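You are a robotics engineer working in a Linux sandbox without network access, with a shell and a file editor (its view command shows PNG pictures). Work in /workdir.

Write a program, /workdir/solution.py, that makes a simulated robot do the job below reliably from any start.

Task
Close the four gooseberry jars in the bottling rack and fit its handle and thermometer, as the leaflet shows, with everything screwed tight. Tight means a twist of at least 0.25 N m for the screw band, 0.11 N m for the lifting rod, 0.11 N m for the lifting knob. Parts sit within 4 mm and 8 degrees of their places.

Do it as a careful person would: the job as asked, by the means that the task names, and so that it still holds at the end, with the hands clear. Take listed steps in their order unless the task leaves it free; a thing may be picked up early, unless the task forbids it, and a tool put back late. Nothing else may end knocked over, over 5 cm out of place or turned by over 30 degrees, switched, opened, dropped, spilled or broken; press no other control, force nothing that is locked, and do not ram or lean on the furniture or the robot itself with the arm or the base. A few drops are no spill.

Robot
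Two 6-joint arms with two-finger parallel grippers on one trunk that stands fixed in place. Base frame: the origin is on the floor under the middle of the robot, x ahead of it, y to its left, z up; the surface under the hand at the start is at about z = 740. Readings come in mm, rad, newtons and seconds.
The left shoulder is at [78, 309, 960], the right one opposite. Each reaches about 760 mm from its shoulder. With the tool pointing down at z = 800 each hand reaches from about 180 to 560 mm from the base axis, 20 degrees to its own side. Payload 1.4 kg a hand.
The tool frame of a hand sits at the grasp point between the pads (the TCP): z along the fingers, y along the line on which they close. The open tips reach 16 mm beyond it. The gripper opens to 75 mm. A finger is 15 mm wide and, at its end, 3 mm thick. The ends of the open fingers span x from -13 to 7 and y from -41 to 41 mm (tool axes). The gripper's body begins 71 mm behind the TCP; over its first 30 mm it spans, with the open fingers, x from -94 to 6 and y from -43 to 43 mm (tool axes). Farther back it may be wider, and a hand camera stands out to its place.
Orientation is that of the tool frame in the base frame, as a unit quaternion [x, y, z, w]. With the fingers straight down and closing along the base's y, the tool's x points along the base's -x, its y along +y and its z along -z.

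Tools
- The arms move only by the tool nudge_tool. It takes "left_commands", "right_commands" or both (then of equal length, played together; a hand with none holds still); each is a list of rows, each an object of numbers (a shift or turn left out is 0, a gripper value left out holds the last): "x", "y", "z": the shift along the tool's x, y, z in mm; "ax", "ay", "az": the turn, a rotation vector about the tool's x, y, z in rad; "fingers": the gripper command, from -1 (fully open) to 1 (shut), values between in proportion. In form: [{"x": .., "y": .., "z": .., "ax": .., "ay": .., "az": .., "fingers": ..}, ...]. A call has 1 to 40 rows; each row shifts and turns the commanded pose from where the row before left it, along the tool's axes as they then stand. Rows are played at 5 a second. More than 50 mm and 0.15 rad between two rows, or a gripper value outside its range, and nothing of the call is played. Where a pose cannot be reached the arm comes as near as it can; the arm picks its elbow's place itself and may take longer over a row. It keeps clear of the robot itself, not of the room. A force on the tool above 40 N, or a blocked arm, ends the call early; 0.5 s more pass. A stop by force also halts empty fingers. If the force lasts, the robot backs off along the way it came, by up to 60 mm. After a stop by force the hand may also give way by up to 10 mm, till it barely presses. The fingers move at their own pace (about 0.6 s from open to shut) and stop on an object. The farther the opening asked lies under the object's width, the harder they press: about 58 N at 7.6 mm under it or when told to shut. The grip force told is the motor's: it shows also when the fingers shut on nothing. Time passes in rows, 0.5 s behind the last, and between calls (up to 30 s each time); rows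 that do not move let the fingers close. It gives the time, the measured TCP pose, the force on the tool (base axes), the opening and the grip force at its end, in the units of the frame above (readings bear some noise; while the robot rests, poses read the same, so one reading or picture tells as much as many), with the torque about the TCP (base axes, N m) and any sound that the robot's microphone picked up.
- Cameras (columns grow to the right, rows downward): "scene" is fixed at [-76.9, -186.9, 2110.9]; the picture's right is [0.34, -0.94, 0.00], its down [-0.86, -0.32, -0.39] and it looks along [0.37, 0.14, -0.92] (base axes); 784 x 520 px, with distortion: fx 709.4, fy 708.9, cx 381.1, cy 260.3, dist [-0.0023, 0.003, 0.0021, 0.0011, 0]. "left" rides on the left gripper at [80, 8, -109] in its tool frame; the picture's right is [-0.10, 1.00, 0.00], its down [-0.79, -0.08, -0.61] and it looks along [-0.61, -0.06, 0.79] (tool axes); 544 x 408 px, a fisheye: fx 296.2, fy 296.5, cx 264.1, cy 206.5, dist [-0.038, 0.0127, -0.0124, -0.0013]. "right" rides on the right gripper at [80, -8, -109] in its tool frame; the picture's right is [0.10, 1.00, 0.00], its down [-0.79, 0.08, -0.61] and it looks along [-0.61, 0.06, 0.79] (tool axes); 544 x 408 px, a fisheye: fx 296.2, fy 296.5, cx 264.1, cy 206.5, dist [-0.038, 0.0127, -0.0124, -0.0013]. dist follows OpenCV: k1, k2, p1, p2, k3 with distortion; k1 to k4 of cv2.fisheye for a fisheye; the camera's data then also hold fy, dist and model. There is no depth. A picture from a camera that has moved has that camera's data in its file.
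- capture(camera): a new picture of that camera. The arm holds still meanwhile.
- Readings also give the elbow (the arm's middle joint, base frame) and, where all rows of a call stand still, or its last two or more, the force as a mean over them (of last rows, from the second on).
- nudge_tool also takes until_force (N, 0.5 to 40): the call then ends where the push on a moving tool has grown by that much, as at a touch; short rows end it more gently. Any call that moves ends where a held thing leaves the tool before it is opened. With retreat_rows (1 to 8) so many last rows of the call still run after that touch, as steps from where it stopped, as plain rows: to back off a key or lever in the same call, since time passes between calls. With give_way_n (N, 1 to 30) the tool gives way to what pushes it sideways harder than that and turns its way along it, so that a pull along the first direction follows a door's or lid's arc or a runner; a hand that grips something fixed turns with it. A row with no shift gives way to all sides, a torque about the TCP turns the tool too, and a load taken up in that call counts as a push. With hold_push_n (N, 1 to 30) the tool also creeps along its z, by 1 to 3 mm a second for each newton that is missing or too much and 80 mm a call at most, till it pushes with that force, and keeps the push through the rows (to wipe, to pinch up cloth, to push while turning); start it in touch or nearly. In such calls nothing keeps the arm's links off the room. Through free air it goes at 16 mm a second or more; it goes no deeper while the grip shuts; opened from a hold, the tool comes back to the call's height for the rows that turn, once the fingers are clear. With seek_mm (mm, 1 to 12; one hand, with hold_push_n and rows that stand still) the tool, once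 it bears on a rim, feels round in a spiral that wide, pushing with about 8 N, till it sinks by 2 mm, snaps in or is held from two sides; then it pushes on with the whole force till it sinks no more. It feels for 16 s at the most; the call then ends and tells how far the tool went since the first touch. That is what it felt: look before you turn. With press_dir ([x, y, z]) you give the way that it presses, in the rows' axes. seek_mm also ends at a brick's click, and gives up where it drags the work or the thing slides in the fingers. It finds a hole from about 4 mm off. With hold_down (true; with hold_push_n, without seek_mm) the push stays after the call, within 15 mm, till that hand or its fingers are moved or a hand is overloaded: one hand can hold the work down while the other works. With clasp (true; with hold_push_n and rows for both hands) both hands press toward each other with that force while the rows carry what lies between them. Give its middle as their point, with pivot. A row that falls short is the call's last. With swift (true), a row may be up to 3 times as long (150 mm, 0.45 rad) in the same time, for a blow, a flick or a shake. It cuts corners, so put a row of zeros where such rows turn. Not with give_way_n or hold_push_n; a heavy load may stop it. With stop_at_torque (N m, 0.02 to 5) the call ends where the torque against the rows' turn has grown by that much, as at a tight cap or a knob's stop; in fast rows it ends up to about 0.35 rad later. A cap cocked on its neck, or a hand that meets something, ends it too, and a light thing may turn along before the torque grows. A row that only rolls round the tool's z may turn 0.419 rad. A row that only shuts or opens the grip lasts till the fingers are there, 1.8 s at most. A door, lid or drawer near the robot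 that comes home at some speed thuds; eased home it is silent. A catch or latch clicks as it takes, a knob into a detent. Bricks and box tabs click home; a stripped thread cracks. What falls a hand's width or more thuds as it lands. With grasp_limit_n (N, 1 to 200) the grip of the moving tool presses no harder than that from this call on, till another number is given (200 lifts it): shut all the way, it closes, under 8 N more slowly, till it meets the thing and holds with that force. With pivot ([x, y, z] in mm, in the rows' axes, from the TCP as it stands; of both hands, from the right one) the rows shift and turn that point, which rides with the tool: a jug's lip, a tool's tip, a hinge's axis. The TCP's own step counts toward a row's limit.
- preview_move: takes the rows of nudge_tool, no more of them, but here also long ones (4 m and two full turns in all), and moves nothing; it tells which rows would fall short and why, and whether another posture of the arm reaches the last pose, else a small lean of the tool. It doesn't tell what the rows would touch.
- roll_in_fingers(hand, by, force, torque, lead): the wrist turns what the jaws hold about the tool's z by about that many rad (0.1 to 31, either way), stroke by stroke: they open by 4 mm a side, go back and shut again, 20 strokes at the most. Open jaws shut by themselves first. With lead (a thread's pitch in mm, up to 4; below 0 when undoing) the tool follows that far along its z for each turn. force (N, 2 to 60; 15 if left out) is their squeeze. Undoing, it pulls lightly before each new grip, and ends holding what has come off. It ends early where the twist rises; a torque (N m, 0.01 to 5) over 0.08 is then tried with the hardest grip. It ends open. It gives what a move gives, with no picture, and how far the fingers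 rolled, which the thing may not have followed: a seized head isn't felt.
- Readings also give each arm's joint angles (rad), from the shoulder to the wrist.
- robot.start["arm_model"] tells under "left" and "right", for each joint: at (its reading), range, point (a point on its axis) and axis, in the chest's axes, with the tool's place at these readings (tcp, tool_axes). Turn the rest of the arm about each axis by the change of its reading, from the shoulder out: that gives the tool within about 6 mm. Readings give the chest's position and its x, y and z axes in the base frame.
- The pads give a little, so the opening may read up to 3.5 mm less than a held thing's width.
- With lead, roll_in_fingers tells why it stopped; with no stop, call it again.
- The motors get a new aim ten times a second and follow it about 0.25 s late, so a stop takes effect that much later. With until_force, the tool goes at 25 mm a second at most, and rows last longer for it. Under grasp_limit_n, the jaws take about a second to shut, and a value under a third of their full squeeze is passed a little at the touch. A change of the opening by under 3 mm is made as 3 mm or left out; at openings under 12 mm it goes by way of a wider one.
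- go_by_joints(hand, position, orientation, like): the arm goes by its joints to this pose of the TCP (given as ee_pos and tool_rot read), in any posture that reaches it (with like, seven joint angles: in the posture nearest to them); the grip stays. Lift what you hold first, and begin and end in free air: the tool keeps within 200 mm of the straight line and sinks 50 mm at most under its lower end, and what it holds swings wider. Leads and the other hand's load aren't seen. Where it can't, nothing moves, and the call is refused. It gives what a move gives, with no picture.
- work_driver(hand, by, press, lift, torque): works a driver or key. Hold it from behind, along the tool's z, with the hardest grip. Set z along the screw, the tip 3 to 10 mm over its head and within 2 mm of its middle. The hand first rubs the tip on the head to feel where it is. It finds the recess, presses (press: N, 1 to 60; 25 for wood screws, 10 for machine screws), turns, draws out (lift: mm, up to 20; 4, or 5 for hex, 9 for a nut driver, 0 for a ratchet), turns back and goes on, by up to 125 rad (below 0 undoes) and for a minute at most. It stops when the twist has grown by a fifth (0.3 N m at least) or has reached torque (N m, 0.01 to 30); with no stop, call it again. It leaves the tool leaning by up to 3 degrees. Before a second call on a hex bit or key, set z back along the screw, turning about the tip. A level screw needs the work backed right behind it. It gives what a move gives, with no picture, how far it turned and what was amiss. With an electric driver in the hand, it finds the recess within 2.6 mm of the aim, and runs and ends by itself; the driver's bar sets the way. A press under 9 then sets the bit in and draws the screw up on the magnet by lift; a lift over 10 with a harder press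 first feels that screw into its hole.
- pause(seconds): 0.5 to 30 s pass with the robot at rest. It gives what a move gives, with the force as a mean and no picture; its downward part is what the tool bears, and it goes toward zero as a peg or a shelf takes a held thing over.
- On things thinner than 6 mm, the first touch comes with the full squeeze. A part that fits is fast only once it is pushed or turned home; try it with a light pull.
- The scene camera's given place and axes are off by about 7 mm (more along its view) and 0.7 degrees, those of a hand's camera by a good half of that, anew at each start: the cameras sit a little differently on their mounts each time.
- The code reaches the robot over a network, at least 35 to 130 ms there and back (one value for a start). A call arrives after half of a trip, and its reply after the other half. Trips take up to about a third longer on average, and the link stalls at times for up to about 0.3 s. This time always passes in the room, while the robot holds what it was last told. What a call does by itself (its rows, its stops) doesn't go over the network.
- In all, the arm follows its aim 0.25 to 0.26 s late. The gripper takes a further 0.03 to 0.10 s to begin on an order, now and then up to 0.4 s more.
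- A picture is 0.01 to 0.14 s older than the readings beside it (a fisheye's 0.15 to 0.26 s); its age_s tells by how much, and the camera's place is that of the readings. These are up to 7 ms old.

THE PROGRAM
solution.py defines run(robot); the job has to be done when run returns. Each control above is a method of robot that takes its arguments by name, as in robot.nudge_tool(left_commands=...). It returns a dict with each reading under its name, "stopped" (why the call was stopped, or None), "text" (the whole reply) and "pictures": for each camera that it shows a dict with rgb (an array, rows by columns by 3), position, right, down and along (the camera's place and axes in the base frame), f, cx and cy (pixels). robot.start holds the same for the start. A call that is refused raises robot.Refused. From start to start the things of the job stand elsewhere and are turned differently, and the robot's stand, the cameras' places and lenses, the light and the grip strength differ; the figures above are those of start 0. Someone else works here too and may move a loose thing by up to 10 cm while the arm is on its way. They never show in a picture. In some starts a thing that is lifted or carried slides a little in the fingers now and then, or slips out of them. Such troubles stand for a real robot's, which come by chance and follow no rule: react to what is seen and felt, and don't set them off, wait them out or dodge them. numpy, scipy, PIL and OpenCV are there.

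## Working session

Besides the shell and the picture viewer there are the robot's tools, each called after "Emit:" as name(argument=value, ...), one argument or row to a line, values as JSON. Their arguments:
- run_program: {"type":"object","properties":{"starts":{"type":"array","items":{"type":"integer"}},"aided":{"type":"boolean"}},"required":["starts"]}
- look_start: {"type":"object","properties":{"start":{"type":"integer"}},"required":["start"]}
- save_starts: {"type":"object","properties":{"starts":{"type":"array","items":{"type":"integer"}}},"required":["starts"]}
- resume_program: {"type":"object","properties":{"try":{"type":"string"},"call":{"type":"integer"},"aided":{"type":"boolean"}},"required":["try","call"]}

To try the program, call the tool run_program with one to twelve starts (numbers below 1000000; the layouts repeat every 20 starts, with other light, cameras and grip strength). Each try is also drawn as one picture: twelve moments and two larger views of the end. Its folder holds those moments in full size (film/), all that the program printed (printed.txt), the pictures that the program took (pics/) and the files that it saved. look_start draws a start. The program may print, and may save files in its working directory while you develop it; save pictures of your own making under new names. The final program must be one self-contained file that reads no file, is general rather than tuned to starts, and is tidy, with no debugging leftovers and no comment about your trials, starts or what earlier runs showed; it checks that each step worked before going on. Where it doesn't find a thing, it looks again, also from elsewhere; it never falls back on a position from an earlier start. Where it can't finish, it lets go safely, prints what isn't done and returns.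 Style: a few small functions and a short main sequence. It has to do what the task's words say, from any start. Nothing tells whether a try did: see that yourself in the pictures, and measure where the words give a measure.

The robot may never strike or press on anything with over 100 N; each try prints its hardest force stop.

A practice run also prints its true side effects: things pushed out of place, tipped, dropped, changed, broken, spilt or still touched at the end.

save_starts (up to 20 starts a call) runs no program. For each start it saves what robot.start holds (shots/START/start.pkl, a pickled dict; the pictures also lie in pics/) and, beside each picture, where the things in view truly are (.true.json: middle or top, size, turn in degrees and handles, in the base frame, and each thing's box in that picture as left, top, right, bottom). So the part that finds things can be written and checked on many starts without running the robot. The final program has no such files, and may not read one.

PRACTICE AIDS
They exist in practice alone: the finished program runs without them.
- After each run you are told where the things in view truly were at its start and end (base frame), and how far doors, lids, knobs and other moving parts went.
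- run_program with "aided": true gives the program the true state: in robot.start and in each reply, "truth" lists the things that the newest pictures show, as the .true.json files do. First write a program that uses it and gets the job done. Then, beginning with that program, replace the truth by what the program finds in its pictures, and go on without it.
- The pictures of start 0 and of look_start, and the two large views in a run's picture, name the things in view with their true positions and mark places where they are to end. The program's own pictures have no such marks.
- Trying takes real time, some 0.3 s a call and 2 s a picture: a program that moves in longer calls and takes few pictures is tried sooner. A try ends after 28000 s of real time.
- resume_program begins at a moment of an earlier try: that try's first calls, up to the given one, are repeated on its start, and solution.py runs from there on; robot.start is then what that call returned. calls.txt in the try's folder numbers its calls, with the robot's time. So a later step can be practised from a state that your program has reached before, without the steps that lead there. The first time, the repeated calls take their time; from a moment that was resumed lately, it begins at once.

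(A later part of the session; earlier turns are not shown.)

Emit:
run_program(
  starts=[0,1,2,3,4,5,6,7,8,9],
  aided=true,
)

```text
start 0: the program ran to its end; ended at 132 s after 69 calls; force stops 0; side effects: none; picture: runs/033_start0/film.png
truly, at the start (base frame, mm): bottling rack middle [437.0, -76.0, 765.0], turned -94.0 degrees; gooseberry jar middle [324.0, -470.0, 776.0], turned 68.0 degrees; rubber ring middle [285.0, 85.0, 764.0], turned -90.0 degrees; glass lid middle [255.0, 27.0, 752.0], turned 80.0 degrees; gooseberry jar middle [611.0, -277.0, 776.0], turned 149.0 degrees; rubber ring middle [360.0, 85.0, 764.0], turned -90.0 degrees; glass lid middle [360.0, 160.0, 761.0], turned -90.0 degrees; gooseberry jar middle [527.0, -476.0, 776.0], turned 65.0 degrees; rubber ring middle [435.0, 85.0, 764.0], turned -90.0 degrees; glass lid middle [435.0, 160.0, 761.0], turned -90.0 degrees; gooseberry jar middle [249.0, -190.0, 776.0], turned -98.0 degrees; rubber ring middle [510.0, 85.0, 764.0], turned -90.0 degrees; glass lid middle [380.0, 293.0, 752.0], turned -110.0 degrees; bottling thermometer middle [510.0, 235.0, 821.0], turned -90.0 degrees; screw band middle [257.0, -346.0, 760.0], turned -45.0 degrees; screw band middle [360.0, -383.0, 760.0], turned -90.0 degrees
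truly, at the end (base frame, mm): bottling rack middle [437.0, -76.0, 765.0], turned -94.0 degrees; gooseberry jar middle [324.0, -470.0, 776.0], turned 68.0 degrees; rubber ring middle [285.0, 85.0, 764.0], turned -90.0 degrees; glass lid middle [255.0, 27.0, 752.0], turned 80.0 degrees; gooseberry jar middle [611.0, -277.0, 776.0], turned 149.0 degrees; rubber ring middle [360.0, 85.0, 764.0], turned -90.0 degrees; glass lid middle [360.0, 160.0, 761.0], turned -90.0 degrees; gooseberry jar middle [527.0, -476.0, 776.0], turned 65.0 degrees; rubber ring middle [435.0, 85.0, 764.0], turned -90.0 degrees; glass lid middle [435.0, 160.0, 761.0], turned -90.0 degrees; gooseberry jar middle [249.0, -190.0, 776.0], turned -98.0 degrees; rubber ring middle [510.0, 85.0, 764.0], turned -90.0 degrees; glass lid middle [380.0, 293.0, 752.0], turned -110.0 degrees; bottling thermometer middle [510.0, 235.0, 821.0], turned -90.0 degrees; screw band middle [257.0, -346.0, 760.0], turned -45.0 degrees; screw band middle [360.0, -383.0, 760.0], turned -90.0 degrees
rack [437.76 -80.77] -2.7812626249220664 [8, 8] cpu 7.890736478

start 1: the program ran to its end; ended at 150 s after 69 calls; force stops 0; side effects: none; picture: runs/033_start1/film.png
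truly, at the start (base frame, mm): bottling rack middle [434.0, -58.0, 765.0], turned -98.0 degrees; gooseberry jar middle [262.0, -171.0, 782.0], turned -166.0 degrees; rubber ring middle [285.0, 135.0, 764.0], turned -90.0 degrees; glass lid middle [318.0, 343.0, 752.0], turned 130.0 degrees; gooseberry jar middle [353.0, -240.0, 786.0], turned -104.0 degrees; rubber ring middle [360.0, 135.0, 764.0], turned -90.0 degrees; glass lid middle [360.0, 210.0, 761.0], turned -90.0 degrees; gooseberry jar middle [433.0, -239.0, 786.0], turned -70.0 degrees; rubber ring middle [435.0, 135.0, 764.0], turned -90.0 degrees; glass lid middle [435.0, 210.0, 761.0], turned -90.0 degrees; gooseberry jar middle [599.0, -204.0, 776.0], turned -85.0 degrees; rubber ring middle [510.0, 135.0, 764.0], turned -90.0 degrees; glass lid middle [568.0, 129.0, 752.0], turned 2.0 degrees; bottling thermometer middle [510.0, 285.0, 821.0], turned -90.0 degrees; screw band middle [244.0, -272.0, 760.0], turned -175.0 degrees; screw band middle [353.0, -336.0, 760.0], turned -90.0 degrees
truly, at the end (base frame, mm): bottling rack middle [434.0, -58.0, 765.0], turned -98.0 degrees; gooseberry jar middle [262.0, -171.0, 782.0], turned -166.0 degrees; rubber ring middle [285.0, 135.0, 764.0], turned -90.0 degrees; glass lid middle [318.0, 343.0, 752.0], turned 130.0 degrees; gooseberry jar middle [353.0, -240.0, 786.0], turned -104.0 degrees; rubber ring middle [360.0, 135.0, 764.0], turned -90.0 degrees; glass lid middle [360.0, 210.0, 761.0], turned -90.0 degrees; gooseberry jar middle [433.0, -239.0, 786.0], turned -70.0 degrees; rubber ring middle [435.0, 135.0, 764.0], turned -90.0 degrees; glass lid middle [435.0, 210.0, 761.0], turned -90.0 degrees; gooseberry jar middle [599.0, -204.0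, 776.0], turned -85.0 degrees; rubber ring middle [510.0, 135.0, 764.0], turned -90.0 degrees; glass lid middle [568.0, 129.0, 752.0], turned 2.0 degrees; bottling thermometer middle [510.0, 285.0, 821.0], turned -90.0 degrees; screw band middle [244.0, -272.0, 760.0], turned -175.0 degrees; screw band middle [353.0, -336.0, 760.0], turned -90.0 degrees
rack [437.86 -64.85] -8.226214305518635 [8, 8] cpu 8.479744787000001

start 2: the program ran to its end; ended at 145 s after 69 calls; force stops 0; side effects: none; picture: runs/033_start2/film.png
truly, at the start (base frame, mm): bottling rack middle [492.0, -180.0, 765.0], turned -99.0 degrees; gooseberry jar middle [388.0, -350.0, 786.0], turned -111.0 degrees; rubber ring middle [385.0, -15.0, 764.0], turned -90.0 degrees; glass lid middle [512.0, 145.0, 761.0], turned 94.0 degrees; gooseberry jar middle [370.0, -576.0, 776.0], turned -171.0 degrees; rubber ring middle [460.0, -15.0, 764.0], turned -90.0 degrees; glass lid middle [460.0, 60.0, 761.0], turned -90.0 degrees; gooseberry jar middle [594.0, -266.0, 766.0], turned -89.0 degrees; rubber ring middle [535.0, -15.0, 764.0], turned -90.0 degrees; glass lid middle [535.0, 60.0, 761.0], turned -90.0 degrees; gooseberry jar middle [569.0, -549.0, 776.0], turned 118.0 degrees; rubber ring middle [610.0, -15.0, 764.0], turned -90.0 degrees; glass lid middle [532.0, 222.0, 751.0], turned 162.0 degrees; bottling thermometer middle [610.0, 135.0, 821.0], turned -90.0 degrees; screw band middle [385.0, -480.0, 760.0], turned -87.0 degrees; screw band middle [465.0, -476.0, 760.0], turned -87.0 degrees
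truly, at the end (base frame, mm): bottling rack middle [492.0, -180.0, 765.0], turned -99.0 degrees; gooseberry jar middle [388.0, -350.0, 786.0], turned -111.0 degrees; rubber ring middle [385.0, -15.0, 764.0], turned -90.0 degrees; glass lid middle [512.0, 145.0, 761.0], turned 94.0 degrees; gooseberry jar middle [370.0, -576.0, 776.0], turned -171.0 degrees; rubber ring middle [460.0, -15.0, 764.0], turned -90.0 degrees; glass lid middle [460.0, 60.0, 761.0], turned -90.0 degrees; gooseberry jar middle [594.0, -266.0, 766.0], turned -89.0 degrees; rubber ring middle [535.0, -15.0, 764.0], turned -90.0 degrees; glass lid middle [535.0, 60.0, 761.0], turned -90.0 degrees; gooseberry jar middle [569.0, -549.0, 776.0], turned 118.0 degrees; rubber ring middle [610.0, -15.0, 764.0], turned -90.0 degrees; glass lid middle [532.0, 222.0, 751.0], turned 162.0 degrees; bottling thermometer middle [610.0, 135.0, 821.0], turned -90.0 degrees; screw band middle [385.0, -480.0, 760.0], turned -87.0 degrees; screw band middle [465.0, -476.0, 760.0], turned -87.0 degrees
rack [ 496.28 -178.06] -8.78995732075129 [8, 8] cpu 8.317953157

start 3: the program ran to its end; ended at 149 s after 69 calls; force stops 0; side effects: none; picture: runs/033_start3/film.png
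truly, at the start (base frame, mm): bottling rack middle [470.0, -125.0, 765.0], turned -92.0 degrees; gooseberry jar middle [302.0, -300.0, 786.0], turned 66.0 degrees; rubber ring middle [335.0, 35.0, 764.0], turned -90.0 degrees; glass lid middle [598.0, 103.0, 761.0], turned 141.0 degrees; gooseberry jar middle [310.0, -195.0, 776.0], turned -134.0 degrees; rubber ring middle [410.0, 35.0, 764.0], turned -90.0 degrees; glass lid middle [410.0, 110.0, 761.0], turned -90.0 degrees; gooseberry jar middle [299.0, -416.0, 786.0], turned -8.0 degrees; rubber ring middle [485.0, 35.0, 764.0], turned -90.0 degrees; glass lid middle [485.0, 110.0, 761.0], turned -90.0 degrees; gooseberry jar middle [316.0, -523.0, 776.0], turned -48.0 degrees; rubber ring middle [560.0, 35.0, 764.0], turned -90.0 degrees; glass lid middle [548.0, 244.0, 754.0], turned -95.0 degrees; bottling thermometer middle [560.0, 185.0, 821.0], turned -90.0 degrees; screw band middle [389.0, -355.0, 760.0], turned -147.0 degrees; screw band middle [410.0, -433.0, 760.0], turned -90.0 degrees
truly, at the end (base frame, mm): bottling rack middle [470.0, -125.0, 765.0], turned -92.0 degrees; gooseberry jar middle [302.0, -300.0, 786.0], turned 66.0 degrees; rubber ring middle [335.0, 35.0, 764.0], turned -90.0 degrees; glass lid middle [598.0, 103.0, 761.0], turned 141.0 degrees; gooseberry jar middle [310.0, -195.0, 776.0], turned -134.0 degrees; rubber ring middle [410.0, 35.0, 764.0], turned -90.0 degrees; glass lid middle [410.0, 110.0, 761.0], turned -90.0 degrees; gooseberry jar middle [299.0, -416.0, 786.0], turned -8.0 degrees; rubber ring middle [485.0, 35.0, 764.0], turned -90.0 degrees; glass lid middle [485.0, 110.0, 761.0], turned -90.0 degrees; gooseberry jar middle [316.0, -523.0, 776.0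], turned -48.0 degrees; rubber ring middle [560.0, 35.0, 764.0], turned -90.0 degrees; glass lid middle [548.0, 244.0, 754.0], turned -95.0 degrees; bottling thermometer middle [560.0, 185.0, 821.0], turned -90.0 degrees; screw band middle [389.0, -355.0, 760.0], turned -147.0 degrees; screw band middle [410.0, -433.0, 760.0], turned -90.0 degrees
rack [ 470.28 -123.25] -2.300739138915402 [8, 8] cpu 8.745912997000001

start 4: the program ran to its end; ended at 141 s after 69 calls; force stops 0; side effects: none; picture: runs/033_start4/film.png
truly, at the start (base frame, mm): bottling rack middle [410.0, 50.0, 765.0], turned -90.0 degrees; gooseberry jar middle [439.0, -321.0, 776.0], turned -50.0 degrees; rubber ring middle [285.0, 235.0, 764.0], turned -90.0 degrees; glass lid middle [255.0, 94.0, 751.0], turned 39.0 degrees; gooseberry jar middle [616.0, -123.0, 776.0], turned -180.0 degrees; rubber ring middle [360.0, 235.0, 764.0], turned -90.0 degrees; glass lid middle [360.0, 310.0, 761.0], turned -90.0 degrees; gooseberry jar middle [316.0, -339.0, 776.0], turned -113.0 degrees; rubber ring middle [435.0, 235.0, 764.0], turned -90.0 degrees; glass lid middle [435.0, 310.0, 761.0], turned -90.0 degrees; gooseberry jar middle [552.0, 40.0, 776.0], turned -106.0 degrees; rubber ring middle [510.0, 235.0, 764.0], turned -90.0 degrees; glass lid middle [546.0, 456.0, 751.0], turned 119.0 degrees; bottling thermometer middle [510.0, 385.0, 821.0], turned -90.0 degrees; screw band middle [263.0, -27.0, 750.0], turned -57.0 degrees; screw band middle [355.0, -251.0, 760.0], turned -83.0 degrees
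truly, at the end (base frame, mm): bottling rack middle [410.0, 50.0, 765.0], turned -90.0 degrees; gooseberry jar middle [439.0, -321.0, 776.0], turned -50.0 degrees; rubber ring middle [285.0, 235.0, 764.0], turned -90.0 degrees; glass lid middle [255.0, 94.0, 751.0], turned 39.0 degrees; gooseberry jar middle [616.0, -123.0, 776.0], turned -180.0 degrees; rubber ring middle [360.0, 235.0, 764.0], turned -90.0 degrees; glass lid middle [360.0, 310.0, 761.0], turned -90.0 degrees; gooseberry jar middle [316.0, -339.0, 776.0], turned -113.0 degrees; rubber ring middle [435.0, 235.0, 764.0], turned -90.0 degrees; glass lid middle [435.0, 310.0, 761.0], turned -90.0 degrees; gooseberry jar middle [552.0, 40.0, 776.0], turned -106.0 degrees; rubber ring middle [510.0, 235.0, 764.0], turned -90.0 degrees; glass lid middle [546.0, 456.0, 751.0], turned 119.0 degrees; bottling thermometer middle [510.0, 385.0, 821.0], turned -90.0 degrees; screw band middle [263.0, -27.0, 750.0], turned -57.0 degrees; screw band middle [355.0, -251.0, 760.0], turned -83.0 degrees
rack [410.21  46.66] 0.08633366988625203 [8, 8] cpu 7.996442367999999

start 5: the program ran to its end; ended at 151 s after 69 calls; force stops 0; side effects: none; picture: runs/033_start5/film.png
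truly, at the start (base frame, mm): bottling rack middle [461.0, -135.0, 765.0], turned -88.0 degrees; gooseberry jar middle [330.0, -337.0, 786.0], turned -82.0 degrees; rubber ring middle [335.0, 35.0, 764.0], turned -90.0 degrees; glass lid middle [512.0, 253.0, 751.0], turned 22.0 degrees; gooseberry jar middle [305.0, -124.0, 776.0], turned -68.0 degrees; rubber ring middle [410.0, 35.0, 764.0], turned -90.0 degrees; glass lid middle [410.0, 110.0, 761.0], turned -90.0 degrees; gooseberry jar middle [514.0, -294.0, 786.0], turned 71.0 degrees; rubber ring middle [485.0, 35.0, 764.0], turned -90.0 degrees; glass lid middle [485.0, 110.0, 761.0], turned -90.0 degrees; gooseberry jar middle [648.0, -309.0, 776.0], turned -10.0 degrees; rubber ring middle [560.0, 35.0, 764.0], turned -90.0 degrees; glass lid middle [603.0, -35.0, 751.0], turned -167.0 degrees; bottling thermometer middle [560.0, 185.0, 821.0], turned -90.0 degrees; screw band middle [329.0, -514.0, 750.0], turned 116.0 degrees; screw band middle [410.0, -433.0, 760.0], turned -90.0 degrees
truly, at the end (base frame, mm): bottling rack middle [461.0, -135.0, 765.0], turned -88.0 degrees; gooseberry jar middle [330.0, -337.0, 786.0], turned -82.0 degrees; rubber ring middle [335.0, 35.0, 764.0], turned -90.0 degrees; glass lid middle [512.0, 253.0, 751.0], turned 22.0 degrees; gooseberry jar middle [305.0, -124.0, 776.0], turned -68.0 degrees; rubber ring middle [410.0, 35.0, 764.0], turned -90.0 degrees; glass lid middle [410.0, 110.0, 761.0], turned -90.0 degrees; gooseberry jar middle [514.0, -294.0, 786.0], turned 71.0 degrees; rubber ring middle [485.0, 35.0, 764.0], turned -90.0 degrees; glass lid middle [485.0, 110.0, 761.0], turned -90.0 degrees; gooseberry jar middle [648.0, -309.0, 776.0],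 turned -10.0 degrees; rubber ring middle [560.0, 35.0, 764.0], turned -90.0 degrees; glass lid middle [603.0, -35.0, 751.0], turned -167.0 degrees; bottling thermometer middle [560.0, 185.0, 821.0], turned -90.0 degrees; screw band middle [329.0, -514.0, 750.0], turned 116.0 degrees; screw band middle [410.0, -433.0, 760.0], turned -90.0 degrees
rack [ 463.88 -136.39] 1.4079333036288186 [8, 8] cpu 8.058103758

start 6: the program ran to its end; ended at 140 s after 69 calls; force stops 0; side effects: none; picture: runs/033_start6/film.png
truly, at the start (base frame, mm): bottling rack middle [476.0, 139.0, 765.0], turned -97.0 degrees; gooseberry jar middle [304.0, 224.0, 776.0], turned -103.0 degrees; rubber ring middle [335.0, 335.0, 764.0], turned -90.0 degrees; glass lid middle [350.0, 477.0, 761.0], turned 23.0 degrees; gooseberry jar middle [380.0, -225.0, 776.0], turned -105.0 degrees; rubber ring middle [410.0, 335.0, 764.0], turned -90.0 degrees; glass lid middle [410.0, 410.0, 761.0], turned -90.0 degrees; gooseberry jar middle [514.0, -20.0, 786.0], turned -34.0 degrees; rubber ring middle [485.0, 335.0, 764.0], turned -90.0 degrees; glass lid middle [485.0, 410.0, 761.0], turned -90.0 degrees; gooseberry jar middle [580.0, -223.0, 776.0], turned -125.0 degrees; rubber ring middle [560.0, 335.0, 764.0], turned -90.0 degrees; glass lid middle [489.0, 525.0, 761.0], turned 140.0 degrees; bottling thermometer middle [560.0, 485.0, 821.0], turned -90.0 degrees; screw band middle [330.0, -133.0, 760.0], turned -90.0 degrees; screw band middle [410.0, -133.0, 760.0], turned -90.0 degrees
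truly, at the end (base frame, mm): bottling rack middle [476.0, 139.0, 765.0], turned -97.0 degrees; gooseberry jar middle [304.0, 224.0, 776.0], turned -103.0 degrees; rubber ring middle [335.0, 335.0, 764.0], turned -90.0 degrees; glass lid middle [350.0, 477.0, 761.0], turned 23.0 degrees; gooseberry jar middle [380.0, -225.0, 776.0], turned -105.0 degrees; rubber ring middle [410.0, 335.0, 764.0], turned -90.0 degrees; glass lid middle [410.0, 410.0, 761.0], turned -90.0 degrees; gooseberry jar middle [514.0, -20.0, 786.0], turned -34.0 degrees; rubber ring middle [485.0, 335.0, 764.0], turned -90.0 degrees; glass lid middle [485.0, 410.0, 761.0], turned -90.0 degrees; gooseberry jar middle [580.0, -223.0, 776.0], turned -125.0 degrees; rubber ring middle [560.0, 335.0, 764.0], turned -90.0 degrees; glass lid middle [489.0, 525.0, 761.0], turned 140.0 degrees; bottling thermometer middle [560.0, 485.0, 821.0], turned -90.0 degrees; screw band middle [330.0, -133.0, 760.0], turned -90.0 degrees; screw band middle [410.0, -133.0, 760.0], turned -90.0 degrees
rack [478.08 143.52] -6.581813670308052 [8, 8] cpu 7.654630599

start 7: the program ran to its end; ended at 149 s after 69 calls; force stops 0; side effects: none; picture: runs/033_start7/film.png
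truly, at the start (base frame, mm): bottling rack middle [509.0, 61.0, 765.0], turned -86.0 degrees; gooseberry jar middle [380.0, -137.0, 786.0], turned -82.0 degrees; rubber ring middle [385.0, 235.0, 764.0], turned -90.0 degrees; glass lid middle [652.0, 317.0, 761.0], turned -133.0 degrees; gooseberry jar middle [510.0, -36.0, 773.0], turned -1.0 degrees; rubber ring middle [460.0, 235.0, 764.0], turned -90.0 degrees; glass lid middle [460.0, 310.0, 761.0], turned -90.0 degrees; gooseberry jar middle [716.0, -142.0, 776.0], turned 46.0 degrees; rubber ring middle [535.0, 235.0, 764.0], turned -90.0 degrees; glass lid middle [535.0, 310.0, 761.0], turned -90.0 degrees; gooseberry jar middle [620.0, -137.0, 786.0], turned -90.0 degrees; rubber ring middle [610.0, 235.0, 764.0], turned -90.0 degrees; glass lid middle [671.0, 459.0, 751.0], turned 66.0 degrees; bottling thermometer middle [610.0, 385.0, 821.0], turned -90.0 degrees; screw band middle [359.0, -11.0, 750.0], turned 42.0 degrees; screw band middle [460.0, -233.0, 760.0], turned -90.0 degrees
truly, at the end (base frame, mm): bottling rack middle [509.0, 61.0, 765.0], turned -86.0 degrees; gooseberry jar middle [380.0, -137.0, 786.0], turned -82.0 degrees; rubber ring middle [385.0, 235.0, 764.0], turned -90.0 degrees; glass lid middle [652.0, 317.0, 761.0], turned -133.0 degrees; gooseberry jar middle [510.0, -36.0, 773.0], turned -1.0 degrees; rubber ring middle [460.0, 235.0, 764.0], turned -90.0 degrees; glass lid middle [460.0, 310.0, 761.0], turned -90.0 degrees; gooseberry jar middle [716.0, -142.0, 776.0], turned 46.0 degrees; rubber ring middle [535.0, 235.0, 764.0], turned -90.0 degrees; glass lid middle [535.0, 310.0, 761.0], turned -90.0 degrees; gooseberry jar middle [620.0, -137.0, 786.0],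 turned -90.0 degrees; rubber ring middle [610.0, 235.0, 764.0], turned -90.0 degrees; glass lid middle [671.0, 459.0, 751.0], turned 66.0 degrees; bottling thermometer middle [610.0, 385.0, 821.0], turned -90.0 degrees; screw band middle [359.0, -11.0, 750.0], turned 42.0 degrees; screw band middle [460.0, -233.0, 760.0], turned -90.0 degrees
rack [509.89  58.51] 4.233994796023059 [8, 8] cpu 8.202099097

start 8: the program ran to its end; ended at 136 s after 69 calls; force stops 0; side effects: none; picture: runs/033_start8/film.png
truly, at the start (base frame, mm): bottling rack middle [432.0, -98.0, 765.0], turned -89.0 degrees; gooseberry jar middle [384.0, -282.0, 786.0], turned -96.0 degrees; rubber ring middle [285.0, 85.0, 764.0], turned -90.0 degrees; glass lid middle [453.0, 244.0, 761.0], turned 148.0 degrees; gooseberry jar middle [468.0, -476.0, 776.0], turned 79.0 degrees; rubber ring middle [360.0, 85.0, 764.0], turned -90.0 degrees; glass lid middle [360.0, 160.0, 761.0], turned -90.0 degrees; gooseberry jar middle [274.0, -167.0, 776.0], turned 7.0 degrees; rubber ring middle [435.0, 85.0, 764.0], turned -90.0 degrees; glass lid middle [435.0, 160.0, 761.0], turned -90.0 degrees; gooseberry jar middle [586.0, -275.0, 781.0], turned -118.0 degrees; rubber ring middle [510.0, 85.0, 764.0], turned -90.0 degrees; glass lid middle [441.0, 316.0, 751.0], turned 85.0 degrees; bottling thermometer middle [510.0, 235.0, 821.0], turned -90.0 degrees; screw band middle [294.0, -461.0, 750.0], turned 43.0 degrees; screw band middle [360.0, -381.0, 760.0], turned -90.0 degrees
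truly, at the end (base frame, mm): bottling rack middle [432.0, -98.0, 765.0], turned -89.0 degrees; gooseberry jar middle [384.0, -282.0, 786.0], turned -96.0 degrees; rubber ring middle [285.0, 85.0, 764.0], turned -90.0 degrees; glass lid middle [453.0, 244.0, 761.0], turned 148.0 degrees; gooseberry jar middle [468.0, -476.0, 776.0], turned 79.0 degrees; rubber ring middle [360.0, 85.0, 764.0], turned -90.0 degrees; glass lid middle [360.0, 160.0, 761.0], turned -90.0 degrees; gooseberry jar middle [274.0, -167.0, 776.0], turned 7.0 degrees; rubber ring middle [435.0, 85.0, 764.0], turned -90.0 degrees; glass lid middle [435.0, 160.0, 761.0], turned -90.0 degrees; gooseberry jar middle [586.0, -275.0, 781.0], turned -118.0 degrees; rubber ring middle [510.0, 85.0, 764.0], turned -90.0 degrees; glass lid middle [441.0, 316.0, 751.0], turned 85.0 degrees; bottling thermometer middle [510.0, 235.0, 821.0], turned -90.0 degrees; screw band middle [294.0, -461.0, 750.0], turned 43.0 degrees; screw band middle [360.0, -381.0, 760.0], turned -90.0 degrees
rack [431.33 -98.22] 1.0451580085581609 [8, 8] cpu 8.468311558

start 9: the program ran to its end; ended at 144 s after 69 calls; force stops 0; side effects: none; picture: runs/033_start9/film.png
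truly, at the start (base frame, mm): bottling rack middle [440.0, 59.0, 765.0], turned -103.0 degrees; gooseberry jar middle [494.0, -106.0, 786.0], turned 134.0 degrees; rubber ring middle [335.0, 235.0, 764.0], turned -90.0 degrees; glass lid middle [313.0, 443.0, 755.0], turned -100.0 degrees; gooseberry jar middle [605.0, -59.0, 776.0], turned -102.0 degrees; rubber ring middle [410.0, 235.0, 764.0], turned -90.0 degrees; glass lid middle [410.0, 310.0, 761.0], turned -90.0 degrees; gooseberry jar middle [624.0, -149.0, 782.0], turned -136.0 degrees; rubber ring middle [485.0, 235.0, 764.0], turned -90.0 degrees; glass lid middle [485.0, 310.0, 761.0], turned -90.0 degrees; gooseberry jar middle [499.0, -314.0, 780.0], turned 121.0 degrees; rubber ring middle [560.0, 235.0, 764.0], turned -90.0 degrees; glass lid middle [544.0, 481.0, 751.0], turned 104.0 degrees; bottling thermometer middle [560.0, 385.0, 821.0], turned -90.0 degrees; screw band middle [315.0, -247.0, 760.0], turned 148.0 degrees; screw band middle [410.0, -233.0, 760.0], turned -90.0 degrees
truly, at the end (base frame, mm): bottling rack middle [440.0, 59.0, 765.0], turned -103.0 degrees; gooseberry jar middle [494.0, -106.0, 786.0], turned 134.0 degrees; rubber ring middle [335.0, 235.0, 764.0], turned -90.0 degrees; glass lid middle [313.0, 443.0, 755.0], turned -100.0 degrees; gooseberry jar middle [605.0, -59.0, 776.0], turned -102.0 degrees; rubber ring middle [410.0, 235.0, 764.0], turned -90.0 degrees; glass lid middle [410.0, 310.0, 761.0], turned -90.0 degrees; gooseberry jar middle [624.0, -149.0, 782.0], turned -136.0 degrees; rubber ring middle [485.0, 235.0, 764.0], turned -90.0 degrees; glass lid middle [485.0, 310.0, 761.0], turned -90.0 degrees; gooseberry jar middle [499.0, -314.0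, 780.0], turned 121.0 degrees; rubber ring middle [560.0, 235.0, 764.0], turned -90.0 degrees; glass lid middle [544.0, 481.0, 751.0], turned 104.0 degrees; bottling thermometer middle [560.0, 385.0, 821.0], turned -90.0 degrees; screw band middle [315.0, -247.0, 760.0], turned 148.0 degrees; screw band middle [410.0, -233.0, 760.0], turned -90.0 degrees
rack [440.05  59.35] -12.537048025100408 [8, 8] cpu 7.723355468000001
```

```bash
cd /workdir && ls && ls runs | tail -15 && cat solution.py && wc -l src/*.py dev/*.py
```

```text
dev
pics
runs
shots
solution.py
src
start0
028_start18
029_start18
030_start18
031_start18
032_start18
033_start0
033_start1
033_start2
033_start3
033_start4
033_start5
033_start6
033_start7
033_start8
033_start9
import sys;sys.path.insert(0,'/workdir/dev')
from exp import *
def survey_stations(arm):
    side = np.sign(arm.chain.points[0, 1])
    spots = [(260, -10, b) for b in (55, 20, -15, -48)] + [(375, 5, b) for b in (-40, -13, 13, 40)]
    return [frame([*(arm.chain.points[0] + spin(side * b) @ [r, 0, 0])[:2], TABLE + 235], pointing(side * b * 0.8, pitch)) for r, pitch, b in spots]
def run(robot):
    robot=Tap(robot);A={h:Arm(robot,h) for h in('left','right')};t=time.process_time()
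    for h in A: A[h].swing(park[h])
    p=robot.capture(camera='scene')['pictures']['scene'];v=View(p,camera_pose(p))
    f=spot_rack(v,rack_guess(v),12,range(-45,46,5));rack=frame(v.ground(v.pixels(f.pose[:3,3]),TABLE),spin(heading(f.pose)));S={}
    for h,a in A.items():
        robot.tag='cal';rack=learn_arm(a,rack,S);robot.tag='survey'
        for P in survey_stations(a)[::-1]:
            a.swing(reachable(a,P),rest=1);a.look()
        a.swing(park[h])
    robot.put(dict(kind='rack',pose=rack,errors={h:a.chain.errors for h,a in A.items()}))
    print('rack',rack[:2,3],heading(rack),[len(s) for s in S.values()],'cpu',time.process_time()-t)
   90 src/a_geo.py
  236 src/b_arm.py
   45 src/c_hand.py
  150 src/c_view.py
  175 src/d_rack.py
   61 src/e_parts.py
   17 dev/caldata.py
   37 dev/cam.py
   45 dev/errfit.py
  115 dev/exp.py
   24 dev/fric.py
    4 dev/hand.py
   49 dev/kin.py
   68 dev/lib.py
   20 dev/mont.py
   82 dev/rackfit.py
   25 dev/rig.py
   72 dev/sfm.py
   23 dev/tap.py
 1338 total
```

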